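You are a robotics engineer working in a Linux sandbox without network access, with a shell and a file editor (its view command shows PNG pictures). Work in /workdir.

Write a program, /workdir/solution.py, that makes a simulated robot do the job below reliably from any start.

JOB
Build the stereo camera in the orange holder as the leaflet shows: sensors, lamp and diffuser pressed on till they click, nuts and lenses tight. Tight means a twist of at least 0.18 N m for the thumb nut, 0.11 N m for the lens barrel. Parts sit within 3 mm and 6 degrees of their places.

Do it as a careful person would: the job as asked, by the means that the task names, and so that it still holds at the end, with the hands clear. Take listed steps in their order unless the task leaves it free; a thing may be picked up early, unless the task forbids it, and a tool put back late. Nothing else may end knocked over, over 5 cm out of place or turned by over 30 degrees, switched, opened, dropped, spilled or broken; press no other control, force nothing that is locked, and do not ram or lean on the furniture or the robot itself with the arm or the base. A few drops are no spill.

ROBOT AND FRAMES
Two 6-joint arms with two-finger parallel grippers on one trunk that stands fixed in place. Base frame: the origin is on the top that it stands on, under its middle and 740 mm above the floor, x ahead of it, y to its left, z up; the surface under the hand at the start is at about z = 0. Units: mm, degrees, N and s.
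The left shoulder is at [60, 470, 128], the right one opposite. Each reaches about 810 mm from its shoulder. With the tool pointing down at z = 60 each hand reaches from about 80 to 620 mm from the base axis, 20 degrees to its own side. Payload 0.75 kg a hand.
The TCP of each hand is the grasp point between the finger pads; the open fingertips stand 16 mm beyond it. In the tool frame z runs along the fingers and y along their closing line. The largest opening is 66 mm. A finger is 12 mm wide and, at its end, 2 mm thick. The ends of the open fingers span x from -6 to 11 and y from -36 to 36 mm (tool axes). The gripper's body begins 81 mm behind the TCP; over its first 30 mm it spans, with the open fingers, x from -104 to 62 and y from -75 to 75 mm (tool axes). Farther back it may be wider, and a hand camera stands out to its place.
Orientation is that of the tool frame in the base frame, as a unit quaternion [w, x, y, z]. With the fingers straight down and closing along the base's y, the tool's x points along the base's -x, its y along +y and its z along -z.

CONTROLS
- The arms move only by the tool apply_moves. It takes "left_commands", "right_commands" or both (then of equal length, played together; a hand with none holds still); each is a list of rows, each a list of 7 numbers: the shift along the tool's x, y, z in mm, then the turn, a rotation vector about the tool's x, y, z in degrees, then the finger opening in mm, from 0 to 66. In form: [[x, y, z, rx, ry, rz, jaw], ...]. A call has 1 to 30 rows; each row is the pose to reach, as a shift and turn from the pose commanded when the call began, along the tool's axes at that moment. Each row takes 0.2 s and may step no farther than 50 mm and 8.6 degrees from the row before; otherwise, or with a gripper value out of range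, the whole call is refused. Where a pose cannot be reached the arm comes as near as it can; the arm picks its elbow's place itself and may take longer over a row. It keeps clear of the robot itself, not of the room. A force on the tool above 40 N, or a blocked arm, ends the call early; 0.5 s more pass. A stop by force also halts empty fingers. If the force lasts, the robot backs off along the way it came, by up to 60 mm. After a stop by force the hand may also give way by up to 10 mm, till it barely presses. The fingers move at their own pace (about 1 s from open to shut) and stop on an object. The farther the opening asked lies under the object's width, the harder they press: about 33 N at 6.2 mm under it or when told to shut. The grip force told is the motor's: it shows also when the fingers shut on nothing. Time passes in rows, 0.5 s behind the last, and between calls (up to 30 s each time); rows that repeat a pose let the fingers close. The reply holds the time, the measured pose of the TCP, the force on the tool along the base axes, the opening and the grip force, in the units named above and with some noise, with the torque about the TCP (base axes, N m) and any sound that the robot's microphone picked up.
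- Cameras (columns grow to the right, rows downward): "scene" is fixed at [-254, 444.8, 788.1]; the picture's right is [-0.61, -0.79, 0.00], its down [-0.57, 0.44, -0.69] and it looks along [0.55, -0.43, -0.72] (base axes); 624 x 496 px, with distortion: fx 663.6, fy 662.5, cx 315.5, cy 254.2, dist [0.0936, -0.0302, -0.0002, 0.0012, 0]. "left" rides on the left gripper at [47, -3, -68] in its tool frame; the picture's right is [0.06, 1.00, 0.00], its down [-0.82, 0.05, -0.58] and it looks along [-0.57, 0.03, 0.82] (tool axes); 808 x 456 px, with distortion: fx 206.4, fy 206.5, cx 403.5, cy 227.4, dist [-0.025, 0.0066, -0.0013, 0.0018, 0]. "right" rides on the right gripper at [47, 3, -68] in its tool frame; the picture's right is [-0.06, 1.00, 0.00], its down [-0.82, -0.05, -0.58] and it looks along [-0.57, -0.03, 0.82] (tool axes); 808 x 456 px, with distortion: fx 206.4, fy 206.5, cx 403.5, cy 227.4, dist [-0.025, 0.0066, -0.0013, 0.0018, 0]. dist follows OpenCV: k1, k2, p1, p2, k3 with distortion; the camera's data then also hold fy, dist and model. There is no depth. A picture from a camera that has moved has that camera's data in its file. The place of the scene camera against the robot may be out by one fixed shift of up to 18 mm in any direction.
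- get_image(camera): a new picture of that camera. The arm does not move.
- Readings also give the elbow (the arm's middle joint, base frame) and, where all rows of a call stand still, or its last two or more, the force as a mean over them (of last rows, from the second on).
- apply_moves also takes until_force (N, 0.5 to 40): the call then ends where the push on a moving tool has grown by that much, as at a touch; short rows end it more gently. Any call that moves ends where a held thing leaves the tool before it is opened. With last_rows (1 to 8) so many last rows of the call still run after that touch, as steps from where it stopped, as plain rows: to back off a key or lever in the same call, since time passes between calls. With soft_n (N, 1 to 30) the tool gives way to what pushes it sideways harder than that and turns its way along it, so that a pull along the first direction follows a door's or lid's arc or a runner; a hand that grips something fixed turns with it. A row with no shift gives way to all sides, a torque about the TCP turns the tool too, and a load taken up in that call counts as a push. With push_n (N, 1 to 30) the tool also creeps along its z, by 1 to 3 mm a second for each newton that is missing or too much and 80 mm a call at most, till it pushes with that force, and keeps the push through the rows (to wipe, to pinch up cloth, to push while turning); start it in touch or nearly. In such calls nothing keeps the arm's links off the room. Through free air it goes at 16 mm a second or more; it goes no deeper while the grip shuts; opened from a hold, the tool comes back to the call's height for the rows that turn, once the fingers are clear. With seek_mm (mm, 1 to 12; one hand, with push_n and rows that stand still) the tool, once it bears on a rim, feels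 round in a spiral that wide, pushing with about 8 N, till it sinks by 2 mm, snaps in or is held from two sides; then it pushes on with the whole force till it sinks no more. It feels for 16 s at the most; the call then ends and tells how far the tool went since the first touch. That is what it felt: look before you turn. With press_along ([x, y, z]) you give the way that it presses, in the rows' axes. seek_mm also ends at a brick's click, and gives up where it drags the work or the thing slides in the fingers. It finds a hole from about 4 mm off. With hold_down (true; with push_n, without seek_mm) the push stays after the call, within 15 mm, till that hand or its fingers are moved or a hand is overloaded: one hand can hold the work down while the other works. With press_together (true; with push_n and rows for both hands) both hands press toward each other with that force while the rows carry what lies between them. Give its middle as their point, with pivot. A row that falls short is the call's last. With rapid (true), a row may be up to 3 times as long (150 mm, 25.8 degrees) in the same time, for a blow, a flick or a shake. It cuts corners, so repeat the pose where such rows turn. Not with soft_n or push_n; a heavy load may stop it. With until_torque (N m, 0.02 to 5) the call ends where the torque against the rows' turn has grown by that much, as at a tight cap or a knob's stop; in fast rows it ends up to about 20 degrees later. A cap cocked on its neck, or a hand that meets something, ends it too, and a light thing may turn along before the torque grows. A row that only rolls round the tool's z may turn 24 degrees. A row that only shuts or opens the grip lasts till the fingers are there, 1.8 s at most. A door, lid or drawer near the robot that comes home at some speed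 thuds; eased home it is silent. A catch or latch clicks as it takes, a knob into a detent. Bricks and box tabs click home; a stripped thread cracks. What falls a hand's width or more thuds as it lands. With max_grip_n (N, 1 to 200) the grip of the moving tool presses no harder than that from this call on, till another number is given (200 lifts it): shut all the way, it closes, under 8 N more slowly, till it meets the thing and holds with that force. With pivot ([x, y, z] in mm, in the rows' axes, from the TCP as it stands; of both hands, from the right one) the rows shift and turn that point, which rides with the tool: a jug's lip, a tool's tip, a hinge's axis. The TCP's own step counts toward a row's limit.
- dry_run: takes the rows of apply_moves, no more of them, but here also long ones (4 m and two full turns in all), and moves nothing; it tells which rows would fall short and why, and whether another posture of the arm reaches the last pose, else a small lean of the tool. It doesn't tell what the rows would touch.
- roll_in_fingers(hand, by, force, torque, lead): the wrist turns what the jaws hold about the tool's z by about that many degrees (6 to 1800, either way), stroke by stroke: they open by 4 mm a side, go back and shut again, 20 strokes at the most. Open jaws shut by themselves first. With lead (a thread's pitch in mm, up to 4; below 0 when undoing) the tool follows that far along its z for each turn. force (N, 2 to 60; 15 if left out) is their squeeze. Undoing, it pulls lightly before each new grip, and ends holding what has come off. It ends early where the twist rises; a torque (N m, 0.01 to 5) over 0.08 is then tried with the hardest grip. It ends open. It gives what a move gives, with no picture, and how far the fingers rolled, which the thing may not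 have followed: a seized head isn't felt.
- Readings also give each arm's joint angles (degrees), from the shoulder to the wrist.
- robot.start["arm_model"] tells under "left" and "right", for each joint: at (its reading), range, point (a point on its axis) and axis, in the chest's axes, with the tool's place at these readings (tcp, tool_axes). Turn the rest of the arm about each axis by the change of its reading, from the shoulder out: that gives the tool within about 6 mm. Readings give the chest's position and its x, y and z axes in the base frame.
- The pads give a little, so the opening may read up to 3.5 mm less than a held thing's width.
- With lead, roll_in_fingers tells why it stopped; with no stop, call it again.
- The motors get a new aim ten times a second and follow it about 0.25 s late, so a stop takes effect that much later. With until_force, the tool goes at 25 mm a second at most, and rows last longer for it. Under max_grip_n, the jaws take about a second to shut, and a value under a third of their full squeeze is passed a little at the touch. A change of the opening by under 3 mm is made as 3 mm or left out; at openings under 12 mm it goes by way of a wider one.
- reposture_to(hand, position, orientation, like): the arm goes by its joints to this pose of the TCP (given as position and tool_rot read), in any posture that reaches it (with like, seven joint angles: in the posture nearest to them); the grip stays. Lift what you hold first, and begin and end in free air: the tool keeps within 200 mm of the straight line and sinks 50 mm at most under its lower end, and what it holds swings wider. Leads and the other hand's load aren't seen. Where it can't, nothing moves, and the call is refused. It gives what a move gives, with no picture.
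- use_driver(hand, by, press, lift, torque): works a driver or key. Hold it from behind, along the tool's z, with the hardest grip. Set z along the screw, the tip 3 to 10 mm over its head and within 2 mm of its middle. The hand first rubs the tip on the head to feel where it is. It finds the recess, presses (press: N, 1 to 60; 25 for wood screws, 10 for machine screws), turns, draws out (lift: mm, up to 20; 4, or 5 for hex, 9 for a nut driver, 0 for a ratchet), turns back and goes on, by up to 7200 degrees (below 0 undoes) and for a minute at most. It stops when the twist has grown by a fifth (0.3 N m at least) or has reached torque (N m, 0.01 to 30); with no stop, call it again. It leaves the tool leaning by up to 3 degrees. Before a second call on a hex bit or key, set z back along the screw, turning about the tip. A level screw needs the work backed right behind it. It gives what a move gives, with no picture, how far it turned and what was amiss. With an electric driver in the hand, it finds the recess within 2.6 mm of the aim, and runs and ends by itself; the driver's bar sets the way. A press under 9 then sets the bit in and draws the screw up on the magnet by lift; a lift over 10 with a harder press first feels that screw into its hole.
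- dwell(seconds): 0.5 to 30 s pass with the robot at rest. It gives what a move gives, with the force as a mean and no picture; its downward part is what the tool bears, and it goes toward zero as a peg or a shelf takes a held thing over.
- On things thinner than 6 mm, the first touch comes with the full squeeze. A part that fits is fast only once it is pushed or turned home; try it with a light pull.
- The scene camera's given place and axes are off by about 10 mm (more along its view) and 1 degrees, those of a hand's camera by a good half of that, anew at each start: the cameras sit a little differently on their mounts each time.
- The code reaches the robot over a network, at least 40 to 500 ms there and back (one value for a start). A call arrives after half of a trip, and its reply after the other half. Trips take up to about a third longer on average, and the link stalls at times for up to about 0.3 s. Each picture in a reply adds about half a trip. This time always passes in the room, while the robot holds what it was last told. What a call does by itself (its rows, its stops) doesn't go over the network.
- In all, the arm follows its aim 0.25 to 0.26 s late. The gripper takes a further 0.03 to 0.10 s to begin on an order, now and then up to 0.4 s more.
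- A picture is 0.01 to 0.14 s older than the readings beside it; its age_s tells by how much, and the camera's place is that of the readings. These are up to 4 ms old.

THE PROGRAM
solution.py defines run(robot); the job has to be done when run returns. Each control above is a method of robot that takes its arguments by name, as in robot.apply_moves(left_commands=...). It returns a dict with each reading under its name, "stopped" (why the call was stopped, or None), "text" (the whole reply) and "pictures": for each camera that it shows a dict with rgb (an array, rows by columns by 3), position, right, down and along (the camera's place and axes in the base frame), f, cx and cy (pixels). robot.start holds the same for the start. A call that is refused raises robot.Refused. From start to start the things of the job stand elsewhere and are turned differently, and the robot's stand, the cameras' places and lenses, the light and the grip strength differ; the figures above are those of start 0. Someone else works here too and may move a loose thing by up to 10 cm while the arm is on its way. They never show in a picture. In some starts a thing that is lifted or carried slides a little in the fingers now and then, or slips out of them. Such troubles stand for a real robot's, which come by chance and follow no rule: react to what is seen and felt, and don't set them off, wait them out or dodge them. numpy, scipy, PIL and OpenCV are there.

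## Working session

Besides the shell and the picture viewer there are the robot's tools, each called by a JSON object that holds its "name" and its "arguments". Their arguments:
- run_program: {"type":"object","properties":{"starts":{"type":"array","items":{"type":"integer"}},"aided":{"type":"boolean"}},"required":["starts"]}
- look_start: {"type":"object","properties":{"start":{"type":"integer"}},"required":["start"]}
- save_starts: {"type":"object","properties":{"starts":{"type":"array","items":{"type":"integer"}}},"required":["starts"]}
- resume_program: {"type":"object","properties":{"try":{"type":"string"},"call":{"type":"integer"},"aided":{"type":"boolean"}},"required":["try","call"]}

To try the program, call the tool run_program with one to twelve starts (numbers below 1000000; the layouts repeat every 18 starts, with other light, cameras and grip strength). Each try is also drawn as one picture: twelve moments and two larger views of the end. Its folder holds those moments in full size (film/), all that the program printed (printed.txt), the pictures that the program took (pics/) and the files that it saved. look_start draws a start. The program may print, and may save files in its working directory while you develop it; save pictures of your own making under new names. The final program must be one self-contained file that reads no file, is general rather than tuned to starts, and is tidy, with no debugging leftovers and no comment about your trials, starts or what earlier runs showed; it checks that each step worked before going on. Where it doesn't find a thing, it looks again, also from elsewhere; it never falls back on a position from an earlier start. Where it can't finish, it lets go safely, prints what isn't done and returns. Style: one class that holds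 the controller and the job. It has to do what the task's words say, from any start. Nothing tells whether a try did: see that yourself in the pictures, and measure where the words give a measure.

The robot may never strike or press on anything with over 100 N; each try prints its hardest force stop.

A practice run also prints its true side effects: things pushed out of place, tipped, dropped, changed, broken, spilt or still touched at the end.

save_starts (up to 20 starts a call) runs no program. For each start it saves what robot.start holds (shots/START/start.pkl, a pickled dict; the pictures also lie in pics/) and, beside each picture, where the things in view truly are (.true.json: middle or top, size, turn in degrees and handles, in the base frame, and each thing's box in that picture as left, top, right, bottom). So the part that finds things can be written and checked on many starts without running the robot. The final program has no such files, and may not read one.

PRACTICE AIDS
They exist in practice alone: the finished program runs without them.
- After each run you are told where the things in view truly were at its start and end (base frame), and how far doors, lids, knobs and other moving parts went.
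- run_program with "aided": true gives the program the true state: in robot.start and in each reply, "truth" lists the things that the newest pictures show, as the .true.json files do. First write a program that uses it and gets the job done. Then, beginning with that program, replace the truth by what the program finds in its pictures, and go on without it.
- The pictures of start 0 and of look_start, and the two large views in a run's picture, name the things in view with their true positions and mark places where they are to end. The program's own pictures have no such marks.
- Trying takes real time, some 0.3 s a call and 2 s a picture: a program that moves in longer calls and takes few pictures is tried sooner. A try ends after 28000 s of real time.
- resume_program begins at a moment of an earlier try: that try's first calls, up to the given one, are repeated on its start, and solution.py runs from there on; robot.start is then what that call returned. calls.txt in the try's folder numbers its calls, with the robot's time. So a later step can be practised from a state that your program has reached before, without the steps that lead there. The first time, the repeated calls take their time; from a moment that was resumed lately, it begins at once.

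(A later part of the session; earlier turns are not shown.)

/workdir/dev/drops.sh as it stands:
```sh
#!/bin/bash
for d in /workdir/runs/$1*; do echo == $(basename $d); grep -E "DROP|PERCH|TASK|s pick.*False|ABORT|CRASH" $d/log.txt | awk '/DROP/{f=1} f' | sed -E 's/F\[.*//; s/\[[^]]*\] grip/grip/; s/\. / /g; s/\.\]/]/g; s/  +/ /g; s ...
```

```bash
cd /workdir; cat src/f_find.py src/g_pick.py
```

```text
    # ---------------------------------------------------------------------------- finding things

    def look(self, arm, wanted=(), view=None, state=None, least=LEAST_SUPPORT):
        """Fits the assembly, what the hand holds and the wanted parts to a view; gives each one's support.

        A poor fit is tried again with more sway of the hand allowed. An arm that still sees the assembly
        elsewhere has lost its bearings. The fit is kept only if all wanted parts are where it puts them.
        """
        view = view or self.picture(arm)
        nodes = [node for node in [self.holder, *self.parts] if node.base is not None and (
            self.is_built(node) or node.carrier is arm.tool or any(node is other for other in wanted))]
        state, loose = self.state if state is None else state, self.doubt.copy()
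        loose[arm.tool.slot, arm.tool.slot] += LOOSE_SWAY ** 2
        fit = self.fit(arm, view, nodes, state, self.doubt)
        if fit.overall < 0.85:
            second = self.fit(arm, view, nodes, state, loose)
            fit = second if second.overall > max(fit.overall + 0.08, 0.65) else fit
        for node, support in zip(nodes, fit.support):
            node.support = support
        built = fit.points * [self.is_built(node) for node in nodes]
        if built.sum() > 60 and built @ fit.support < 0.4 * built.sum():
            arm.oriented = False
        if any(node.support < least for node in wanted):
            return False
        self.state, self.doubt = fit.state, fit.doubt
        return True

    def try_guesses(self, arm, view, part, guesses, doubt):
        """Puts a part at the guess at its pose whose own merit and support in a view add up best; gives that sum.

        A fit that turns far from its guess has caught on something else.
        """
        sums = []
        for merit, guess in guesses:
            self.put_on(part, part.carrier, guess, doubt)
            fit = self.fit(arm, view, [part], self.state, self.doubt)
            strayed = is_long(part.kind) and norm(fit.state[part.slot[3:]]) > 15
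            sums.append(merit + fit.support[0] * (not strayed))
        self.put_on(part, part.carrier, guesses[np.argmax(sums)][1], doubt)
        return max(sums)

    def is_built(self, node):
        return node is self.holder or node.carrier is not None and self.is_built(node.carrier)

    def sight_holder(self, arm, view):
        """Looks for the holder in a view and, if it is there, learns the arm's errors from it."""
        found = sightings(chart_of(view, self.pose(arm.camera)), HOLDER)
        if not found or found[0].seen < 0.5:
            return
        first, state = self.holder.base is None, self.state.copy()
        if first:
            self.attach(self.holder, None, found[0].pose, STANDING_DOUBT)
        x, y, *_, yaw = as_six(inv(self.holder.base) @ found[0].pose)
        state[self.holder.slot] = x, y, 0, 0, 0, wrapped(yaw, 180)
        if self.look(arm, [self.holder], view, state, least=0.8):
            arm.oriented = True
        elif first:
            self.holder.base = None

    def orient(self, arm):
        """Learns the errors of an arm that doesn't know its bearings anew, from close views of the holder."""
        if arm.oriented:
            return
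        self.make_room(arm)
        known = self.state.copy(), self.doubt.copy()
        self.attach(arm, None, None, ARM_DOUBT)
        for height, setback in ((230, 15), (180, 50)):
            goal = self.viewpoint(arm, self.pose(self.holder), height, setback)
            if goal is not None and self.travel(arm, goal):
                self.sight_holder(arm, self.picture(arm))
        if not arm.oriented:
            self.state, self.doubt = known

    def is_plausible(self, chart, kind, pose):
        """Whether a loose part could stand at the pose and be seen there."""
        spot = np.array([[*pose[:2, 3], 5]])
        room = min(clearance([piece.planes for piece in FIXTURES], spot), self.gap_to_holder(pose))
        backdrop = np.r_[centroid(shadow(chart, kind, pose)) + chart.corner, 5] if is_on_edge(kind, pose) else spot[0]
        behind = self.leaflet.base is not None and hidden_by(
            LEAFLET.solids[0], upright(*-chart.eye) @ self.leaflet.base @ upright(y=5 - kind.size[1] / 2),
            backdrop[None] - chart.eye)[0]
        known = any(name == kind.name and norm((place - spot[0])[:2]) < 20 for name, place in self.decoys)
        near = min(radius_of(arm.chain, pose) for arm in self.arms) < 700
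        on_table = np.all((self.table[0] < pose[:2, 3]) & (pose[:2, 3] < self.table[1] - 10))
        return room > 4 and near and on_table and not behind and not known

    def take_stock(self, chart):
        """Updates from a chart where the loose parts stand."""
        loose = [part for part in self.parts if part.carrier is None]
        for part in loose:
            if part.base is not None and is_bare(chart, part.kind, self.pose(part)):
                part.base, part.score = None, 0.0
        kinds = {part.kind.name: part.kind for part in loose}.values()
        found = [(sighting, kind) for kind in kinds for sighting in sightings(chart, kind, kind.name in self.upset)
                 if self.is_plausible(chart, kind, sighting.pose)]
        updated = []
        for sighting, kind in sorted(found, key=lambda entry: -entry[0].score):
            near = [part for part in loose if part.base is not None and norm(
                (self.pose(part) - sighting.pose)[:2, 3]) < (max(40, kind.size[0] / 2) if part.kind is kind else 22)]
            same = [part for part in near if part.kind is kind]
            rivals = [part for part in near if part.kind is not kind]
            part = min(same or [part for part in loose if part.kind is kind], key=lambda part: part.score)
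            needed = max([part.score - 0.12 * bool(same), *(rival.score for rival in rivals)])
            if sighting.score > needed and not any(part is other for other in updated):
                for rival in rivals:
                    rival.base, rival.score = None, 0.0
                self.put_on(part, None, sighting.pose, STANDING_DOUBT)
                part.score = sighting.score
                updated.append(part)

    def side_pose(self, arm, x, y, z, yaw):
        """A pose given toward the arm's own side, drawn back from the wall and to within reach."""
        side = np.sign(arm.chain.points[0, 1])
        return self.within_reach(arm, pointing_down(min(x, max(self.table[1][0] - 145, 250)), y * side, z, yaw * side))

    def calibrate(self, arm):
        """Measures the camera's place on the hand, rolling the wrist to see the fingers against other things."""
        views = []
        for angle in (20, -40, 20):
            self.roll(arm, angle, pace=10)
            views.append(self.picture(arm))
        arm.camera.base = fit_mount(views, arm.width, arm.camera.base)

    def survey(self):
        """Finds the table's edges, the holder, the leaflet and the parts, and learns both arms' errors on the way."""
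        def charted():
            return [chart_of(view, self.pose_at(arm, joints) @ arm.camera.base) for arm, view, joints in shots]

        shots = []
        for arm in self.arms:
            self.calibrate(arm)
        for stop in [None, *OVERVIEW, *SECOND_LOOKS]:
            if len(shots) > 2 * len(OVERVIEW) and self.holder.base is not None:
                break
            for arm in self.arms:
                if stop:
                    self.travel(arm, self.side_pose(arm, *stop))
                view = self.picture(arm)
                self.sight_holder(arm, view)
                shots.append((arm, view, arm.joints))
            self.table = table_bounds(charted())
        if self.holder.base is None:
            return False
        for arm in self.arms:
            self.orient(arm)
        charts = charted()
        self.table, leaflet = table_bounds(charts), find_leaflet(charts)
        if leaflet.score > 0.2:
            self.attach(self.leaflet, None, leaflet.pose, STANDING_DOUBT)
        for chart in charts:
            self.take_stock(chart)
        return True

    def make_room(self, arm):
        """Takes the other hand out of the way."""
        for other in self.arms:
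            parking = self.side_pose(other, *PARKING)
            if other is not arm and norm((self.pose(other.tool) - parking)[:3, 3]) > 60:
                self.travel(other, parking)

    def viewpoint(self, arm, pose, height, setback, aside=0, yaw=None):
        """A clear pose from which the camera looks down on a place, near the yaw or the hand's present one."""
        obstacles, hull, yaw = self.obstacles(), self.hull_of(arm), yaw_of(self.pose(arm.tool)) if yaw is None else yaw
        offsets = [(-setback - back, aside + more) for back, more in ((0, 0), (45, 0), (0, 60), (0, -60), (95, 0))]
        for rise, offset, change in itertools.product((0, 40, 90), offsets, (0, 30, -30, 60, -60, 90, -90, 135, -135, 180)):
            goal = self.within_reach(arm, upright(*pose[:2, 3], height + rise, yaw + change) @ pointing_down(*offset))
            if goal is not None and clearance(obstacles, mapped(goal, hull)) > 25:
                joints = self.joints_for(arm, goal)
                if abs(joints[5]) < 140 and shoulder_room(arm.chain, joints) > 10:
                    return goal
        return None

    def guesses_at(self, part, chart, toward):
        """Poses, each with a merit, in which a sighted part may rest.

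        The patch of a long one that was upset tells little more than its line. A small one that lies
        rather keeps the way it points toward.
        """
        kind, here = part.kind, self.pose(part)
        guesses = [(-0.002 * twist, here @ upright(yaw=twist)) for twist in ((0, 30, 60) if kind is SENSOR else (0,))]
        if kind.name not in self.upset:
            return guesses
        if is_long(kind):
            line = upright(*here[:2, 3], 0, bearing(here[:2, 0]))
            rests = [(0, 0), *itertools.product(TIPPINGS.get(kind.name, ()), (90, 270))]
            return [(0.15 * (tilt == 0), line @ upright(0, shift, 0, side) @ lying(kind, tilt))
                    for tilt, side in rests for shift in range(-32, 33, 16)]
        return guesses + [(score + 0.4 * min(pose[:2, 2] @ toward, 0), pose)
                          for score, _, pose in sightings(chart, kind, True) if norm((pose - here)[:2, 3]) < 30]

    def mislay(self, part, pose):
        """Takes a part to have fallen, and to lie anyhow near the pose."""
        self.put_on(part, None, pose, STANDING_DOUBT)
        self.upset.add(part.kind.name)
        self.fallen = part

    def gap_to_holder(self, pose):
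        return clearance([HOLDER.solids[0].planes @ inv(self.pose(self.holder))], np.array([[*pose[:2, 3], 4]]))

    def find_perched(self, arm, part):
        """Looks from several sides whether a part that fell near the holder rests on it or on the assembly."""
        kind, fell, holder, shots = part.kind, self.pose(part), self.pose(self.holder), []
        alike = [(other.kind, self.pose(other)) for other in self.parts
                 if other is not part and other.base is not None and other.kind.hues == kind.hues]
        for setback, aside in ROUND_LOOKS if self.gap_to_holder(fell) < 100 else ():
            goal = self.viewpoint(arm, fell, 150, setback, aside, wrapped(yaw_of(holder) + 90, 180))
            if goal is not None and self.travel(arm, goal):
                view, camera = self.picture(arm), self.pose(arm.camera)
                shots.append((view, camera, silhouette(view, camera, kind, alike)))
        if len(shots) < 3:
            return False
        rests = [lying(kind, tilt) for tilt in (0, *TIPPINGS.get(kind.name, ())) if tilt < 180]
        deck = max(self.pose(node)[2, 3] + node.kind.size[2] for node in [self.holder, *self.parts]
                   if self.is_built(node) and is_long(node.kind))
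        fits = [fit_silhouettes(shots, kind, rest, holder, deck) for rest in rests]
        middle = upright(z=kind.size[2] / 2)
        guesses = [(score, pose @ middle @ as_pose([0, 0, 0, roll, 0, 0]) @ inv(middle))
                   for score, pose in fits if score > 0.55 for roll in ((0, 15, -15, 30, -30) if is_long(kind) else (0,))]
        if guesses and self.try_guesses(arm, view, part, guesses, PERCHED_DOUBT) and self.look(arm, [part], view):
            place = self.pose(part)
            if is_perched(kind, place) and all(norm((place - pose)[:3, 3]) > 11 for _, pose in alike):
                return True
        self.mislay(part, fell)
        return False

    def inspect(self, arm, part):
        """Looks at a loose part from above and measures its pose. Tells whether it was there."""
        if part is self.fallen and self.find_perched(arm, part):
            return True
        low, toward = 170 if is_long(part.kind) else CLEAR_HEIGHT, self.pose(part)[:2, 2]
        setbacks = (15, 80) if part.kind.name not in self.upset else (15, -47) if is_long(part.kind) else (-35, 80)
        for height, setback in zip((low, low + 40), setbacks):
            goal = self.viewpoint(arm, self.pose(part), height, setback)
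            if goal is None or not self.travel(arm, goal):
                continue
            view = self.picture(arm)
            chart, part.score = chart_of(view, self.pose(arm.camera)), 0.0
            self.take_stock(chart)
            if part.base is None:
                return False
            self.try_guesses(arm, view, part, self.guesses_at(part, chart, toward), STANDING_DOUBT)
            if self.look(arm, [part], view, least=LEAST_SUPPORT if part.score else 0.8):
                return True
        self.decoys.append((part.kind.name, self.pose(part)[:3, 3]))
        part.base, part.score = None, 0.0
        return False

    # --------------------------------------------------------------------------- taking a part

    def easiest(self, arm, part, grip, grasps, least_room):
        """Of tool poses that hold a part, the one that is clearest and easiest for the arm; None if none will do."""
        obstacles, hull, options = self.obstacles([part]), hand_points(min(grip.width + grip.gap, 66)), []
        for grasp in grasps:
            room = clearance(obstacles, mapped(grasp, hull))
            joints = self.joints_for(arm, grasp) if room > least_room else None
            lifted = None if joints is None else self.joints_for(arm, raised(grasp, part.kind.size[2] + 15))
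            if lifted is not None and shoulder_room(arm.chain, joints) > 0:
                rolling = 0.03 * abs(joints[5] - arm.joints[5]) + 0.02 * abs(joints[5])
                straining = 0.3 * (180 - tilt_of(grasp)) + 0.3 * max(45 - lifted[2], 0)
                options.append((min(room, shoulder_room(arm.chain, joints), 20) - rolling - straining, grasp))
        return max(options, key=lambda option: option[0])[1] if options else None

    def choose_grasp(self, arm, part, grip, pose, least_room=1.0):
        """The best tool pose for a grip on a part that has the pose, or None if the arm has none."""
        ground = ground_of(part.kind, pose)
        grasps = [ground @ upright(grip.x, 0, grip.tips + 0.1 * abs(lean), yaw) @ leaning(lean) @ pointing_down(yaw=side)
                  @ upright(-PAD_X, 0, -TIP) for yaw, lean, side in itertools.product(grip.yaws, grip.leans, (0, 180))]
        return self.easiest(arm, part, grip, grasps, least_room)

    def grips_to_install(self, part):
        pose = self.pose(part)
        return [] if tipping_of(pose) or is_perched(part.kind, pose) else [GRIPS[part.kind.name]]

    def grips_to_move(self, part):
        """The grips by which a loose part can be moved, the best first.

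        A small part that has tipped is taken aslant, so that it can be set down nearer to standing, and a
        long one by its upper edge.
        """
        grip, tipping = GRIPS[part.kind.name], tipping_of(self.pose(part))
        if not tipping:
            return [grip._replace(leans=LEANS), *SPARE_GRIPS.get(part.kind.name, [])]
        if is_long(part.kind):
            return [Grip(33, part.kind.size[2], (90,), x=(tipping - 90) / 4, gap=38)]
        middle = mapped(lying(part.kind, tipping), np.array([0, 0, part.kind.size[2] / 2]))
        yaws = (0,) if tipping < 150 else range(0, 360, part.kind.period or 15)
        return [Grip(max(middle[2] - 7, 2.8), grip.width, yaws, (lean,)) for lean in (MOST_LEAN, 32, 20, 0, -20)]

    def pick(self, arm, part, grip):
        """Takes up a part that was just measured. Tells whether the hand holds it."""
        grasp = self.choose_grasp(arm, part, grip, self.pose(part))
        if grasp is None:
            return False
        on_part, rise = inv(self.pose(part)) @ grasp, part.kind.size[2] + 12 if part.kind is not BOARD else 25
        on_edge = is_on_edge(part.kind, self.pose(part))
        arm.grip, arm.jaw = grip, min(grip.width + grip.gap, 66)
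        if not self.travel(arm, raised(grasp, rise)) or not self.look(arm, [] if on_edge else [part], least=0.48):
            return False
        grasp = self.pose(part) @ on_part
        self.nudge(arm, raised(grasp, rise), across=1.5, up=5, yaw=2, tries=2)
        self.glide(arm, raised(grasp, 0.5), pace=6)
        if self.nudge(arm, grasp, across=1.0, up=1.3, yaw=1.5, tries=3) or self.nudge(arm, grasp, across=1.8, up=2.3, yaw=3):
            self.set_jaw(arm, 0)
        if not -4.5 < arm.width - grip.width < 2.5:
            self.let_go(arm)
            return False
        if on_edge:
            pinched = ground_of(part.kind, self.pose(part)) @ upright(grip.x) @ lying(part.kind, 90)
            self.put_on(part, None, pinched, STANDING_DOUBT)
            on_part = inv(pinched) @ grasp
        hold, planned = self.hold_of(arm, part), inv(on_part)
        pitch = turn_vector(hold[:3, :3] @ on_part[:3, :3])[1]
        hold = as_pose([hold[0, 3], planned[1, 3], hold[2, 3], 0, pitch, 0]) @ frame(planned[:3, :3])
        self.put_on(part, arm.tool, hold, HELD_DOUBT)
        self.fallen = None
        self.glide(arm, self.above(arm, self.pose(arm.tool), max(60, grasp[2, 3] + 30)), pace=8)
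        return self.check_hold(arm, part)

    def hold_of(self, arm, part):
        return inv(self.pose(arm.tool)) @ self.pose(part)

    def holds(self, arm):
        """Whether the fingers are still shut on the part that they took."""
        return arm.width > max(arm.grip.width - 8, 1)

    def check_hold(self, arm, part):
        """Measures how a part lies in the fingers, anew if it has slid. Tells whether it is still held."""
        if not self.holds(arm):
            return False
        view = self.picture(arm)
        if self.look(arm, [part], view, least=0.7):
            return True
        hold, needed = self.hold_of(arm, part), max(part.support + 0.05, 0.45)
        guesses = [(-0.003 * k, upright(z=slide + TIP) @ leaning(pitch) @ upright(z=-TIP) @ hold)
                   for k, (slide, pitch) in enumerate(itertools.product((0, 5, -4), (0, 7, -7)))]
        if self.try_guesses(arm, view, part, guesses, SLID_DOUBT) < needed:
            self.put_on(part, arm.tool, hold, HELD_DOUBT)
        self.look(arm, [part], view, least=0.4)
        return True

    def let_go(self, arm):
        """Opens the fingers and draws them straight up."""
        self.set_jaw(arm, min(arm.grip.width + arm.grip.gap - 1, 66))
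        here = self.pose(arm.tool)
        self.glide(arm, self.above(arm, here, max(here[2, 3] + 35, 90)), pace=8)
```

```bash
cd /workdir; cat src/h_place.py src/i_fix.py src/j_job.py
```

```text
    # -------------------------------------------------------------------------- setting a part on

    def seat_for(self, arm, part, carrier, spot, attitude=np.eye(4)):
        """How the held part is best turned on a spot of its carrier; None if the arm can't set it there."""
        hold, place = self.hold_of(arm, part), self.pose(carrier) @ spot
        grasps = [place @ upright(yaw=yaw) @ attitude @ inv(hold) for yaw in range(0, 360, part.kind.period or 15)]
        grasp = self.easiest(arm, part, arm.grip, grasps, -1.5)
        return None if grasp is None else spot @ inv(place) @ grasp @ hold

    def goal_for(self, job, rise):
        """The tool's pose at which the held part is right over its seat."""
        return raised(self.pose(job.carrier) @ job.seat, rise) @ inv(self.hold_of(job.arm, job.part))

    def misfit(self, job):
        """The part's pose as seen from its seat."""
        return inv(self.pose(job.carrier) @ job.seat) @ self.pose(job.part)

    def height_over(self, job):
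        """How far the higher end of the part is over its seat."""
        pose = self.misfit(job)
        return pose[2, 3] + abs(pose[2, 0]) * min(job.part.kind.size[0] / 2, STUD_X)

    def bear_down(self, arm, force):
        """Pushes straight down with the force, then eases off. Gives the force that was read."""
        joints = arm.joints + stickiness(arm.chain, arm.joints) * SINKING
        shares = [*np.arange(3, force, 4), force, force, force]
        whole = self.send(arm, in_rows(arm.aim, [self.bearing_down(arm, joints, share) for share in shares]))
        felt = self.reply[arm.hand + "_wrist_force"][2] if whole else np.inf
        self.send(arm, in_rows(arm.aim, [self.bearing_down(arm, arm.joints, 1)]))
        self.stir()
        return felt

    def wiggle_down(self, arm, pose, twisting):
        """Lowers the tool to a pose and circles it there from the wrist, so that what has caught slips in."""
        start, goal = arm.joints, self.joints_for(arm, pose)
        if goal is None:
            return
        lead = stickiness(arm.chain, goal) * SINKING
        path = [start + (goal - start) * k / 7 + lead for k in range(1, 8)]
        for k, size in enumerate([*np.linspace(0.6, WIGGLE, 16), 0.8 * WIGGLE, 0.6 * WIGGLE, 0.4 * WIGGLE, 0.2 * WIGGLE, 0]):
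            circling = np.array([0, 0, 0, np.cos(1.15 * k), np.sin(1.15 * k), twisting * 0.7 * np.sin(1.7 * k)])
            path.append(goal + lead * [0, 1, 1, 0, 0, 0] + size * circling)
        self.send(arm, in_rows(arm.aim, [self.aim_for(arm, joints) for joints in path]))
        self.stir()

    def lower(self, job):
        """Brings the held part over its seat and down into its guides, trying round about if it catches on them."""
        arm, part, entry, clicks = job.arm, job.part, job.step.entry, self.clicks
        for _ in SEARCH:
            aimed = job._replace(seat=upright(*SEARCH[self.misses % len(SEARCH)]) @ job.seat)
            self.glide(arm, self.goal_for(aimed, entry + 5), pace=5)
            if not self.check_hold(arm, part) or tilt_of(self.goal_for(job, 0)) < 166:
                return False
            self.nudge(arm, self.goal_for(aimed, entry + 4.5), across=0.55, up=2.5, yaw=0.35 if is_long(part.kind) else 1.5, tries=3)
            self.wiggle_down(arm, self.goal_for(aimed, max(entry - 10, job.step.catch - 2.5)), is_long(part.kind))
            held = self.check_hold(arm, part)
            if self.clicks > clicks or held and self.height_over(job) < max(entry - 4, (entry + job.step.catch) / 2):
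                return True
            self.misses += 1
        return False

    def free_spots(self, part, arms):
        """Clear places on the table at which each of the arms can hold the part, the nearest first."""
        length, width, _ = part.kind.size
        body = np.array([[x, y, 4] for x in np.linspace(-length / 2, length / 2, 13) for y in (-width / 2, 0, width / 2)])
        obstacles, spots = self.obstacles([part]), []
        for x, y, yaw in itertools.product(range(60, 440, 15), range(-300, 301, 15), range(0, 180, 30) if is_long(part.kind) else [0]):
            spot = upright(x, y, 0, yaw)
            stretch = max(radius_of(arm.chain, spot) for arm in arms)
            room = clearance(obstacles, mapped(spot, body)) if 300 < stretch < 575 and norm([x, y]) > 165 else 0
            if room > 6:
                spots.append((stretch - 2 * min(room, 30), spot))
        for _, spot in sorted(spots, key=lambda entry: entry[0]):
            if all(self.choose_grasp(arm, part, GRIPS[part.kind.name], spot, 2.5) is not None for arm in arms):
                yield spot

    def put_down(self, arm, *spots):
        """Stands what the hand holds on the table: on a given spot, or else on one that both arms reach if it can."""
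        part = self.held_by(arm)
        attitudes = [pointing_down() @ leaning(lean) @ self.hold_of(arm, part) for lean in range(-MOST_LEAN, MOST_LEAN + 1)]
        on_edge = is_on_edge(part.kind, attitudes[MOST_LEAN])
        attitude = attitudes[MOST_LEAN] if on_edge else min(attitudes, key=tilt_of)
        attitude = resting(part.kind, attitude) if tilt_of(attitude) > 5 else np.eye(4)
        if on_edge:
            attitude = upright(*attitude[:2, 2] * part.kind.size[1] / 2) @ attitude
        for spot in itertools.chain(spots, self.free_spots(part, self.arms), self.free_spots(part, [arm])):
            job = Job(arm, part, None, self.seat_for(arm, part, None, spot, attitude), None)
            if job.seat is not None and self.travel(arm, self.goal_for(job, 35)) or not self.holds(arm):
                break
        else:
            return
        self.check_hold(arm, part)
        if self.holds(arm):
            self.glide(arm, self.goal_for(job, -1.5), pace=4)
            self.bear_down(arm, 4)
            if on_edge:
                return self.push_over(arm, part, spot)
        self.leave_behind(arm)

    def push_over(self, arm, part, spot):
        """Opens the fingers and, with one of them, tips a long part from its side onto the spot next to it."""
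        sweep = -self.pose(part)[:2, 2] * (arm.grip.gap / 2 + 22)
        self.put_on(part, None, spot, STANDING_DOUBT)
        self.set_jaw(arm, arm.grip.width + arm.grip.gap - 1)
        self.glide(arm, upright(*sweep) @ self.pose(arm.tool), pace=3)
        self.let_go(arm)

    def leave_behind(self, arm):
        """Lets go of a part, or of where it was, and takes it to rest on the table below."""
        part = self.held_by(arm)
        place = self.pose(part)
        yaw = bearing(place[:2, 2]) if tipping_of(place) else yaw_of(place)
        below = upright(*place[:2, 3], 0, yaw) @ lying(part.kind, tipping_of(place))
        if self.holds(arm):
            self.put_on(part, None, below, STANDING_DOUBT)
        else:
            self.mislay(part, below)
        self.let_go(arm)

    # ----------------------------------------------------------------------------- fixing a part

    def lay(self, job):
        """Takes a part that is in its guides down to its seat, easing it where it jams. Tells whether it got there."""
        arm = job.arm
        for tolerance in (2.5, 3.2, 4):
            self.glide(arm, self.goal_for(job, -1), pace=3)
            self.bear_down(arm, 4)
            if not self.check_hold(arm, job.part):
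                return False
            height = self.height_over(job)
            if height < tolerance:
                return True
            eased = self.goal_for(job, min(height + 3, job.step.entry - 2))
            self.glide(arm, eased, pace=3)
            self.nudge(arm, eased, up=2.5, tries=3)
            self.wiggle_down(arm, self.goal_for(job, max(height - 8, -2)), True)
        return False

    def press(self, job, clicks):
        """Presses a part that is on its plug, ever harder, till it clicks. Tells whether it did."""
        for force in (5, 9, 12, 15, 18):
            if self.clicks > clicks or self.bear_down(job.arm, force) > 33:
                break
        self.check_hold(job.arm, job.part)
        return self.clicks > clicks

    def level(self, job):
        """Presses with the shut fingers on top of a part that went on askew, so that it sits flat."""
        arm, part = job.arm, job.part
        top = mapped(self.pose(job.carrier) @ job.seat, np.array([0, 0, part.kind.size[2] + 1]))
        touch = pointing_down(*top, yaw_of(self.pose(arm.tool))) @ upright(-PAD_X, 0, -TIP)
        self.set_jaw(arm, 0)
        self.glide(arm, raised(touch, 6), pace=5)
        if self.nudge(arm, raised(touch, 6), across=1.2, up=2.5, yaw=5):
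            self.glide(arm, raised(touch, -1.5), pace=2)
            self.bear_down(arm, 9)
        self.glide(arm, raised(touch, 12), pace=4)
        self.let_go(arm)
        self.attach(part, job.carrier, job.seat, RELEASED_DOUBT)
        self.look(arm)

    def roll(self, arm, angle, pace=22, **options):
        """Rolls the wrist clockwise by the angle. Tells whether it went all the way."""
        count = int(abs(angle) / pace) + 1
        return self.send(arm, [arm.aim @ upright(yaw=angle * k / count) for k in range(1, count + 1)], **options)

    def room_to_roll(self, arm):
        """How far the wrist is from the end of a clockwise stroke."""
        return STROKE + arm.joints[5] * arm.chain.axes[5, 2]

    def in_line(self, job):
        """The tool's pose, at its present yaw, in which its axis is that of a part on its thread."""
        axis, rise = self.pose(job.carrier) @ job.seat, np.clip(self.misfit(job)[2, 3], 0, job.step.entry)
        return axis @ pointing_down(0, 0, rise + job.arm.grip.tips + TIP, yaw_of(inv(axis) @ self.pose(job.arm.tool)))

    def grip_anew(self, job, room, looking):
        """Opens, rolls back till there is the room to roll, and grips a part on its thread in line with it."""
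        arm, part = job.arm, job.part
        self.set_jaw(arm, arm.grip.width + 10)
        if arm.adrift:
            self.regain_aim(arm)
        if tilt_of(self.pose(arm.tool)) < 177:
            self.glide(arm, self.in_line(job), pace=4)
        self.roll(arm, min(self.room_to_roll(arm) - room, 0))
        if looking:
            self.stir()
            self.doubt[part.slot[2], part.slot[2]] += 0.6 ** 2
            self.look(arm)
        self.nudge(arm, self.in_line(job), across=1.3, up=2.0, yaw=5, tries=3)
        self.set_jaw(arm, 0)
        return abs(arm.width - arm.grip.width) < 3.5

    def run_down(self, job):
        """One stroke. Gives the angle turned and whether the part still turned freely."""
        room = self.room_to_roll(job.arm)
        free = self.roll(job.arm, room, until_torque=0.1)
        angle = room - self.room_to_roll(job.arm)
        job.part.base = raised(job.part.base, -min(PITCH * angle / 360, max(self.misfit(job)[2, 3], 0)))
        return angle, free

    def tighten(self, job):
        """Twists a part slowly till it withstands more than is asked, and a little on. Tells whether it did."""
        tight = not self.roll(job.arm, 36, pace=2.5, until_torque=1.1 * job.step.twist)
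        if tight:
            self.roll(job.arm, 10, pace=3)
        return tight

    def screw(self, job):
        """Turns a part that sits on its thread down, stroke by stroke.

        Tells whether it ends "tight", "spinning" without taking hold, or "unproven". A part that binds
        while it is still high is turned back and started anew.
        """
        arm, step = job.arm, job.step
        self.bear_down(arm, 3)
        self.attach(job.part, job.carrier, raised(job.seat, step.catch), THREAD_DOUBT)
        needed, turned, free = 360 * step.catch / PITCH, 0.0, True
        for stroke in range(int(needed / STROKE) + 8):
            room, looking = 2 * STROKE if free else 60, stroke % 3 == 0 or not free
            if not (self.grip_anew(job, room, looking) or self.grip_anew(job, room, True)):
                break
            high = self.misfit(job)[2, 3] > 0.6 * step.catch
            if free:
                if stroke == 0 or high and turned > 0.6 * needed:
                    self.bear_down(arm, 3)
                angle, free = self.run_down(job)
                turned += angle
                if free and turned > needed + 1500:
                    return "spinning"
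            elif high and turned < 0.7 * needed:
                self.roll(arm, -90)
                free = True
            elif self.tighten(job):
                return "tight"
            else:
                free = turned < 0.9 * needed
        return "unproven"

    # ------------------------------------------------------------------------------- the whole job

    def search(self, kind):
        """Looks over the table from more and more places till a part of the kind turns up."""
        missed = next((place for name, place in reversed(self.decoys) if name == kind.name), np.zeros(3))
        for arm in sorted(self.arms, key=lambda arm: norm(arm.chain.points[0] - missed)):
            stops = [self.side_pose(arm, *stop) for stop in OVERVIEW + SECOND_LOOKS]
            for stop in sorted(stops, key=lambda stop: norm(stop[:3, 3] - missed)):
                if self.loose(kind):
                    return
                self.make_room(arm)
                if self.travel(arm, stop):
                    self.take_stock(chart_of(self.picture(arm), self.pose(arm.camera)))
        if not self.loose(kind):
            self.decoys.clear()
            self.mislay(next(part for part in self.parts if part.kind is kind and part.carrier is None), self.pose(self.holder))

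    def loose(self, kind):
        return [part for part in self.parts if part.kind is kind and part.carrier is None and part.base is not None]

    def first_grip(self, arm, part, grips):
        """The first of the grips by which the arm can take a loose part, or None."""
        return next((grip for grip in grips if self.choose_grasp(arm, part, grip, self.pose(part)) is not None), None)

    def fetch(self, arm, part, grips_for):
        """Measures a loose part and takes it by the first of its grips that will do. Tells whether it did."""
        self.make_room(arm)
        arm.jaw = 66
        self.orient(arm)
        grip = self.inspect(arm, part) and self.first_grip(arm, part, grips_for(part))
        return bool(grip) and self.pick(arm, part, grip)

    def bring_near(self, part):
        """Moves a part to where both arms can take it straight from above, and toward standing if it has tipped."""
        arms = sorted(self.arms, key=lambda arm: radius_of(arm.chain, self.pose(part)))
        arm = next((arm for grip in self.grips_to_move(part) for arm in arms if self.first_grip(arm, part, [grip])), arms[0])
        if self.fetch(arm, part, self.grips_to_move):
            self.put_down(arm)

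    def is_seated(self, job):
        """Whether the last look showed the part in its place."""
        misfit = self.misfit(job)
        return job.part.support > 0.35 and norm(misfit[:2, 3]) < 3 and self.height_over(job) < 3 and tilt_of(misfit) < 6

    def is_askew(self, job):
        misfit = self.misfit(job)
        return tilt_of(misfit) > 2 or norm(misfit[:3, 3]) > 1.1

    def release(self, job):
        """Lets go of a part on its seat. Tells whether it is then seen to stay there."""
        arm, part = job.arm, job.part
        self.stir()
        self.attach(part, job.carrier, job.seat @ self.misfit(job), RELEASED_DOUBT)
        self.let_go(arm)
        self.look(arm)
        for _ in range(3):
            if job.step.fixing == "click" and self.is_askew(job):
                self.level(job)
        for height in (130, 170):
            goal = None if self.is_seated(job) else self.viewpoint(arm, self.pose(part), height, height - 110)
            if goal is not None and self.travel(arm, goal):
                self.attach(part, job.carrier, job.seat, RELEASED_DOUBT)
                self.look(arm)
        if not self.is_seated(job):
            if job.step.fixing == "lay" or part.support <= 0.35:
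                self.mislay(part, self.pose(part))
                return False
            self.faults.append(f"a {part.kind.name} is fixed on, but looks high or askew")
        self.attach(part, job.carrier, job.seat, PLAY.get(part.kind.name, SEATED_DOUBT))
        return True

    def take_off(self, arm, nut):
        """Lifts off a nut that is upside down, which only its thread shows, and lays it on its side."""
        self.put_on(nut, None, self.pose(nut) @ lying(NUT, 180), RELEASED_DOUBT)
        self.upset.add(NUT.name)
        grip = self.first_grip(arm, nut, self.grips_to_move(nut))
        if grip and self.pick(arm, nut, grip):
            self.put_down(arm)

    def install(self, arm, part, step, carrier, spot):
        """Takes the held part to its place and fixes it there. Tells whether it did.

        A part that has slid to the fingertips is set down again, to be taken anew.
        """
        if self.hold_of(arm, part)[2, 3] > TIP + arm.grip.tips + MOST_SLIDE:
            self.put_down(arm, upright(*self.pose(part)[:2, 3], 0, yaw_of(self.pose(part))))
            return False
        job, clicks = Job(arm, part, carrier, self.seat_for(arm, part, carrier, spot), step), self.clicks
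        if job.seat is None or not self.travel(arm, self.goal_for(job, step.entry + 25)):
            return False
        if not self.check_hold(arm, part) or not self.lower(job):
            return False
        if step.fixing != "screw":
            return (self.lay(job) if step.fixing == "lay" else self.press(job, clicks)) and self.release(job)
        outcome, seated = self.screw(job), self.release(job)
        if seated and outcome == "spinning" and part.kind is NUT:
            self.take_off(arm, part)
            return False
        if seated and outcome != "tight":
            self.faults.append(f"a {part.kind.name} is in place but did not prove tight")
        return seated

    def attempt(self, step, carrier, spot):
        """Finds a part for a step, and installs it or hands it on to the better arm. Tells whether it is installed."""
        self.empty_hands()
        self.search(step.kind)
        target = self.pose(carrier) @ spot
        parts = [part for part in self.loose(step.kind) if part is self.fallen] or self.loose(step.kind)
        options = [(arm, part, bool(self.first_grip(arm, part, self.grips_to_install(part))))
                   for arm, part in itertools.product(self.arms, parts)
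                   if self.choose_grasp(arm, part, GRIPS[step.kind.name], target) is not None]
        if not options:
            return False
        radii = [radius_of(arm.chain, target) for arm, *_ in options]
        arm, part, ready = options[np.argmin([max(radius, 500) + 0.01 * radius - 45 * option[2]
                                              for radius, option in zip(radii, options)])]
        if ready:
            return self.fetch(arm, part, self.grips_to_install) and self.install(arm, part, step, carrier, spot)
        self.bring_near(part)
        return False

    def carry_out(self, step, place):
        """Gets one part of a step into its place, trying anew after each mishap. Tells whether it did."""
        carrier, self.misses = next(node for node in [self.holder, *self.parts] if node.kind is step.onto), 0
        return any(self.attempt(step, carrier, upright(place, 0, step.height)) for _ in range(ATTEMPTS))

    def empty_hands(self):
        for arm in self.arms:
            if self.held_by(arm) and self.holds(arm):
                self.glide(arm, self.above(arm, self.pose(arm.tool), CLEAR_HEIGHT), pace=6)
                self.put_down(arm)
            elif self.held_by(arm):
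                self.leave_behind(arm)

    def stand_clear(self):
        self.empty_hands()
        for arm in self.arms:
            self.set_jaw(arm, max(arm.jaw, min(arm.width + 12, 66)))
            self.travel(arm, self.side_pose(arm, *PARKING))

    def build(self):
        """Does the leaflet's steps in their order, clears the hands away and says how it went."""
        left = [(step, place) for step in STEPS for place in step.places]
        try:
            if self.survey():
                while left and self.carry_out(*left[0]):
                    left.pop(0)
        except (self.robot.Refused, np.linalg.LinAlgError) as error:
            self.faults.append(f"the work was broken off ({error})")
        self.stand_clear()
        self.faults += [f"a {step.kind.name} is not in place" for step, _ in left]
        print("Not done: " + "; ".join(self.faults) + "." if self.faults else "The camera is built.")


def run(robot):
    CameraBuilder(robot).build()
```

{"name": "run_program", "arguments": {"starts": [126,127,128,129,130,131], "aided": true}}

```text
start 126: the program ran to its end; ended at 1065 s after 485 calls; force stops 0; side effects: none; picture: runs/056_start126/film.png
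truly, at the start (base frame, mm): camera housing middle [132.0, 188.0, 24.0], turned -130.0 degrees; camera board middle [311.0, 212.0, 8.0], turned -56.0 degrees; camera cover middle [376.0, -246.0, 15.0], turned -85.0 degrees; image sensor middle [412.0, 130.0, 7.0], turned 37.0 degrees; thumb nut middle [227.0, -75.0, 6.0], turned -1.0 degrees; lens barrel middle [178.0, -365.0, 14.0], turned 51.0 degrees; image sensor middle [462.0, 266.0, 7.0], turned 33.0 degrees; thumb nut middle [227.0, -468.0, 6.0], turned -120.0 degrees; lens barrel middle [415.0, -78.0, 14.0], turned -175.0 degrees; fill lamp middle [462.0, -1.0, 11.0], turned 164.0 degrees; lamp diffuser middle [206.0, -128.0, 8.0], turned -179.0 degrees; camera leaflet middle [589.0, -20.0, 133.0], turned -90.0 degrees
truly, at the end (base frame, mm): camera housing middle [339.0, -21.0, 32.0], turned -90.0 degrees; camera board middle [340.0, -20.0, 32.0], turned -90.0 degrees; camera cover middle [376.0, -246.0, 15.0], turned -85.0 degrees; image sensor middle [412.0, 130.0, 7.0], turned 37.0 degrees; thumb nut middle [227.0, -75.0, 6.0], turned -1.0 degrees; lens barrel middle [178.0, -365.0, 14.0], turned 51.0 degrees; image sensor middle [462.0, 266.0, 7.0], turned 33.0 degrees; thumb nut middle [227.0, -468.0, 6.0], turned -120.0 degrees; lens barrel middle [415.0, -78.0, 14.0], turned -175.0 degrees; fill lamp middle [462.0, -1.0, 11.0], turned 164.0 degrees; lamp diffuser middle [206.0, -128.0, 8.0], turned -179.0 degrees; camera leaflet middle [589.0, -20.0, 133.0], turned -90.0 degrees
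solution.py:603: RuntimeWarning: divide by zero encountered in divide
  share = min((expected & seen).sum() / cv2.contourArea(corners), 1)
ABORT

start 127: the program ran to its end; ended at 745 s after 355 calls; force stops 0; side effects: none; picture: runs/056_start127/film.png
truly, at the start (base frame, mm): camera housing middle [47.0, 264.0, 24.0], turned -12.0 degrees; camera board middle [339.0, 405.0, 8.0], turned -62.0 degrees; camera cover middle [477.0, -189.0, 15.0], turned 112.0 degrees; image sensor middle [510.0, 521.0, 7.0], turned 117.0 degrees; thumb nut middle [275.0, 281.0, 6.0], turned 168.0 degrees; lens barrel middle [259.0, -265.0, 14.0], turned -164.0 degrees; image sensor middle [277.0, 192.0, 7.0], turned -141.0 degrees; thumb nut middle [247.0, 87.0, 6.0], turned -35.0 degrees; lens barrel middle [155.0, 132.0, 14.0], turned -11.0 degrees; fill lamp middle [237.0, -108.0, 11.0], turned -178.0 degrees; lamp diffuser middle [229.0, -26.0, 8.0], turned 26.0 degrees; camera leaflet middle [534.0, 234.0, 133.0], turned -94.0 degrees
truly, at the end (base frame, mm): camera housing middle [341.0, 131.0, 32.0], turned -90.0 degrees; camera board middle [341.0, 131.0, 32.0], turned -90.0 degrees; camera cover middle [477.0, -189.0, 15.0], turned 112.0 degrees; image sensor middle [340.0, 190.0, 38.0], turned -9.0 degrees; thumb nut middle [275.0, 281.0, 6.0], turned 168.0 degrees; lens barrel middle [259.0, -265.0, 14.0], turned -164.0 degrees; image sensor middle [341.0, 167.0, 33.0], turned -180.0 degrees; thumb nut middle [247.0, 87.0, 6.0], turned -35.0 degrees; lens barrel middle [155.0, 132.0, 14.0], turned -11.0 degrees; fill lamp middle [237.0, -108.0, 11.0], turned -178.0 degrees; lamp diffuser middle [229.0, -26.0, 8.0], turned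 26.0 degrees; camera leaflet middle [534.0, 234.0, 133.0], turned -94.0 degrees
ABORT

start 128: the program ran to its end; ended at 1062 s after 451 calls; force stops 0; side effects: none; picture: runs/056_start128/film.png
truly, at the start (base frame, mm): camera housing middle [101.0, 276.0, 24.0], turned -92.0 degrees; camera board middle [448.0, 355.0, 8.0], turned 4.0 degrees; camera cover middle [403.0, -389.0, 15.0], turned 142.0 degrees; image sensor middle [259.0, 91.0, 7.0], turned -145.0 degrees; thumb nut middle [130.0, -203.0, 6.0], turned 159.0 degrees; lens barrel middle [172.0, -97.0, 14.0], turned -87.0 degrees; image sensor middle [374.0, 163.0, 7.0], turned 77.0 degrees; thumb nut middle [165.0, -152.0, 6.0], turned -119.0 degrees; lens barrel middle [251.0, 12.0, 14.0], turned 91.0 degrees; fill lamp middle [378.0, -214.0, 11.0], turned -160.0 degrees; lamp diffuser middle [268.0, -323.0, 8.0], turned -180.0 degrees; camera leaflet middle [571.0, -40.0, 133.0], turned -90.0 degrees
truly, at the end (base frame, mm): camera housing middle [340.0, -20.0, 32.0], turned -90.0 degrees; camera cover middle [341.0, -19.0, 37.0], turned -90.0 degrees; thumb nut middle [352.0, 65.0, 56.0], turned 128.0 degrees; lens barrel middle [172.0, -97.0, 14.0], turned -87.0 degrees; thumb nut middle [340.0, -102.0, 51.0], turned -175.0 degrees; lens barrel middle [251.0, 12.0, 14.0], turned 91.0 degrees; fill lamp middle [378.0, -214.0, 11.0], turned -160.0 degrees; lamp diffuser middle [268.0, -323.0, 8.0], turned -180.0 degrees; camera leaflet middle [571.0, -40.0, 133.0], turned -90.0 degrees
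ABORT

start 129: the program ran to its end; ended at 803 s after 360 calls; force stops 0; side effects: none; picture: runs/056_start129/film.png
truly, at the start (base frame, mm): camera housing middle [200.0, 130.0, 24.0], turned 120.0 degrees; camera board middle [407.0, 347.0, 8.0], turned 76.0 degrees; camera cover middle [568.0, -343.0, 15.0], turned 161.0 degrees; image sensor middle [309.0, -12.0, 7.0], turned -111.0 degrees; thumb nut middle [195.0, -48.0, 6.0], turned 89.0 degrees; lens barrel middle [390.0, -172.0, 14.0], turned 3.0 degrees; image sensor middle [557.0, 274.0, 7.0], turned -71.0 degrees; thumb nut middle [332.0, -137.0, 6.0], turned -129.0 degrees; lens barrel middle [155.0, -314.0, 14.0], turned -89.0 degrees; fill lamp middle [315.0, -404.0, 11.0], turned 146.0 degrees; lamp diffuser middle [361.0, -287.0, 8.0], turned 33.0 degrees; camera leaflet middle [639.0, -20.0, 133.0], turned -90.0 degrees
truly, at the end (base frame, mm): camera housing middle [390.0, -20.0, 32.0], turned -90.0 degrees; camera board middle [391.0, -19.0, 32.0], turned -90.0 degrees; camera cover middle [268.0, 0.0, 15.0], turned -90.0 degrees; image sensor middle [391.0, -55.0, 33.0], turned -90.0 degrees; thumb nut middle [195.0, -48.0, 6.0], turned 89.0 degrees; lens barrel middle [390.0, -172.0, 14.0], turned 3.0 degrees; image sensor middle [391.0, 17.0, 33.0], turned -90.0 degrees; thumb nut middle [327.0, -138.0, 6.0], turned -127.0 degrees; lens barrel middle [155.0, -314.0, 14.0], turned -89.0 degrees; fill lamp middle [315.0, -404.0, 11.0], turned 146.0 degrees; lamp diffuser middle [361.0, -287.0, 8.0], turned 33.0 degrees; camera leaflet middle [639.0, -20.0, 133.0], turned -90.0 degrees
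ABORT

start 130: the program ran to its end; ended at 1059 s after 517 calls; force stops 0; side effects: none; picture: runs/056_start130/film.png
truly, at the start (base frame, mm): camera housing middle [62.0, 276.0, 24.0], turned 69.0 degrees; camera board middle [333.0, 371.0, 8.0], turned -85.0 degrees; camera cover middle [404.0, -260.0, 15.0], turned 9.0 degrees; image sensor middle [239.0, 282.0, 7.0], turned -179.0 degrees; thumb nut middle [235.0, -301.0, 6.0], turned -45.0 degrees; lens barrel middle [183.0, -131.0, 14.0], turned -49.0 degrees; image sensor middle [400.0, 469.0, 7.0], turned -79.0 degrees; thumb nut middle [127.0, -80.0, 6.0], turned 73.0 degrees; lens barrel middle [175.0, 63.0, 14.0], turned -173.0 degrees; fill lamp middle [413.0, -12.0, 11.0], turned -101.0 degrees; lamp diffuser middle [357.0, -103.0, 8.0], turned 164.0 degrees; camera leaflet middle [543.0, 179.0, 133.0], turned -91.0 degrees
truly, at the end (base frame, mm): camera housing middle [290.0, 80.0, 32.0], turned 90.0 degrees; camera cover middle [290.0, 80.0, 36.0], turned -90.0 degrees; thumb nut middle [289.0, -2.0, 51.0], turned -33.0 degrees; lens barrel middle [290.0, 116.0, 59.0], turned -56.0 degrees; thumb nut middle [290.0, 162.0, 51.0], turned 83.0 degrees; lens barrel middle [307.0, 37.0, 59.0], turned 155.0 degrees; fill lamp middle [413.0, -12.0, 11.0], turned -101.0 degrees; lamp diffuser middle [357.0, -103.0, 8.0], turned 164.0 degrees; camera leaflet middle [543.0, 179.0, 133.0], turned -91.0 degrees
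ABORT

start 131: the program ran to its end; ended at 1112 s after 482 calls; force stops 0; side effects: none; picture: runs/056_start131/film.png
truly, at the start (base frame, mm): camera housing middle [180.0, 341.0, 24.0], turned -16.0 degrees; camera board middle [381.0, 1.0, 8.0], turned 101.0 degrees; camera cover middle [412.0, -238.0, 15.0], turned -86.0 degrees; image sensor middle [289.0, 192.0, 7.0], turned 72.0 degrees; thumb nut middle [270.0, -108.0, 6.0], turned 8.0 degrees; lens barrel middle [212.0, -400.0, 14.0], turned -58.0 degrees; image sensor middle [152.0, 216.0, 7.0], turned 106.0 degrees; thumb nut middle [329.0, -203.0, 6.0], turned 168.0 degrees; lens barrel middle [338.0, -132.0, 14.0], turned 22.0 degrees; fill lamp middle [252.0, -234.0, 11.0], turned -119.0 degrees; lamp diffuser middle [202.0, -329.0, 8.0], turned -99.0 degrees; camera leaflet middle [536.0, 140.0, 133.0], turned -90.0 degrees
truly, at the end (base frame, mm): camera housing middle [291.0, 29.0, 32.0], turned -90.0 degrees; camera board middle [291.0, 29.0, 32.0], turned 90.0 degrees; camera cover middle [412.0, -238.0, 15.0], turned -86.0 degrees; image sensor middle [291.0, 65.0, 33.0], turned 90.0 degrees; thumb nut middle [270.0, -108.0, 6.0], turned 8.0 degrees; lens barrel middle [212.0, -400.0, 14.0], turned -58.0 degrees; image sensor middle [286.0, 0.0, 36.0], turned 9.0 degrees; thumb nut middle [329.0, -203.0, 6.0], turned 168.0 degrees; lens barrel middle [338.0, -132.0, 14.0], turned 22.0 degrees; fill lamp middle [252.0, -234.0, 11.0], turned -119.0 degrees; lamp diffuser middle [202.0, -329.0, 8.0], turned -99.0 degrees; camera leaflet middle [536.0, 140.0, 133.0], turned -90.0 degrees
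ABORT
```

```bash
cd /workdir; dev/drops.sh 056
```

```text
== 056_start126
50 DROP housing guide true [-3 1 36] t3;61 PERCH False [0.89, 0.66, 0.72] true [-3 -0 36] t3;115 PERCH True [0.83, 0.66, 0.7] [-2 -1 34] t2 0.81 true [-5 0 36] t3
143 DROP housing true [-26 22 38] t4;153 PERCH False [0.75, 0.52, 0.66] true [-27 22 38] t4;207 PERCH True [0.91, 0.54, 0.79] [-24 22 37] t4 0.94 true [-26 22 38] t4
235 DROP housing true [17 1 41] t0;246 PERCH False [0.8, 0.59, 0.61] true [16 1 41] t0;299 PERCH True [0.89, 0.5, 0.66] [19 1 39] t1 0.89 true [16 1 41] t0;335 TASK 0 True
353 DROP board guide true [-3 0 32] t0;364 PERCH True [1.23] [ 1 -0 31] t0 0.93 true [-3 0 32] t0
397 DROP board guide true [-2 0 32] t0;407 PERCH True [1.19] [ 1 -0 31] t1 0.94 true [-2 0 32] t0
436 DROP board true [-15 3 32] t0;446 PERCH True [1.29] [-12 3 31] t1 0.94 true [-15 4 32] t0;485 TASK 1 True;485 ABORT;
== 056_start127
99 DROP sensor guide true [37 5 34] t0;109 PERCH True [0.81, 0.88] [37 -1 31] t1 1.0 true [37 8 34] t0;137 pick l sensor grip21.5/1 
154 DROP sensor true [-34 29 33] t0;164 PERCH True [0.87, 0.92] [-35 18 31] t0 1.0 true [-34 29 33] t0;209 TASK 2 True
228 DROP sensor true [38 9 33] t0;238 PERCH False [0.39, 0.42] true [38 9 33] t0
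287 DROP sensor true [38 9 33] t0;297 PERCH False [0.58, 0.72] true [38 9 33] t0;351 PERCH False [0.58, 0.69] true [38 9 33] t0;355 ABORT;
== 056_start128
183 DROP nut true [-9 1 54] t17;193 PERCH True [0.88, 0.99] [-13 -4 50] t5 0.96 true [-8 0 54] t17;285 TASK 5 True;294 pick r nut grip24.5/9 
329 DROP nut true [75 22 51] t0;339 PERCH True [0.85, 1.01] [72 17 51] t2 0.94 true [75 22 51] t0
369 DROP nut true [89 -6 56] t27;379 PERCH False [0.85, 1.27] true [89 -6 56] t27;436 PERCH False [0.81, 0.82] true [89 -6 56] t27;449 PERCH False [1.03, 1.38] true [89 -6 56] t27;451 ABORT;
== 056_start129
87 DROP board true [-22 47 22] t28;97 PERCH True [1.29] [-22 44 21] t29 0.94 true [-23 47 22] t28
128 DROP board true [15 6 32] t0;138 PERCH True [1.21] [16 3 31] t1 0.87 true [15 7 32] t0
170 DROP board true [13 65 12] t13;180 PERCH True [1.3] [14 61 11] t13 0.81 true [12 65 12] t13;219 TASK 1 True;245 TASK 2 True;268 TASK 3 True
287 DROP cover true [-27 44 37] t34;297 PERCH True [0.87, 0.69] [-25 40 37] t34 0.94 true [-27 44 37] t34;306 pick r cover grip54/9 ;314 PERCH False [1.08, 0.61] true [-31 85 16] t177;330 PERCH True [0.99, 0.63] [-29 81 20] t5 0.59 true [-31 85 16] t177;338 PERCH True [0.96, 0.55] [-29 82 21] t4 0.57 true [-31 84 16] t177;356 pick r cover grip54/1 ;360 ABORT;
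== 056_start130
368 DROP lens true [-46 -17 59] t90;378 PERCH True [0.6, 0.73] [-45 -20 57] t90 0.57 true [-45 -14 59] t90;380 pick l lens grip27/1 ;388 PERCH False [0.69, 0.85] true [-45 -14 59] t90;462 TASK 7 True;513 PERCH False [0.74, 0.84] true [-44 -13 59] t92;517 ABORT;
== 056_start131
60 DROP housing true [ 7 2 41] t0;70 PERCH False [0.77, 0.58, 0.73] true [ 7 2 41] t0;124 PERCH True [0.8, 0.55, 0.62] [ 8 -2 38] t2 0.81 true [ 6 3 41] t0
153 DROP housing true [20 6 41] t0;163 PERCH True [0.84, 0.66, 0.69] [21 2 40] t1 0.86 true [19 7 41] t0;197 TASK 0 True;218 TASK 1 True;241 TASK 2 True
256 DROP sensor true [32 4 33] t0;266 PERCH False [0.13, 0.15] true [32 4 33] t0
300 DROP sensor guide true [32 4 33] t0;310 PERCH True [0.83, 0.86] [-37 -3 30] t2 1.0 true [32 5 33] t0
339 DROP sensor true [-33 10 36] t157;349 PERCH True [0.89, 1.03] [-29 1 35] t90 0.59 true [32 5 33] t0;358 PERCH False [0.91, 1.03] true [32 5 33] t0;370 PERCH False [0.92, 1.06] true [32 5 33] t0;382 PERCH False [0.92, 1.03] true [32 5 33] t0;436 PERCH True [0.87, 0.97] [-28 6 38] t91 0.64 true [32 5 33] t0;444 PERCH True [0.91, 1.01] [-28 2 31] t91 0.8 true [32 5 33] t0;452 PERCH True [0.92, 1.04] [-28 1 31] t91 0.8 true [32 5 33] t0;460 PERCH True [0.93, 1.05] [-29 0 32] t90 0.88 true [32 5 33] t0;468 PERCH True [0.93, 1.02] [-30 2 31] t1 0.59 true [32 5 33] t0;470 pick l sensor grip21.5/9 ;478 PERCH False [0.96, 1.03] true [32 5 33] t0;482 ABORT;
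```

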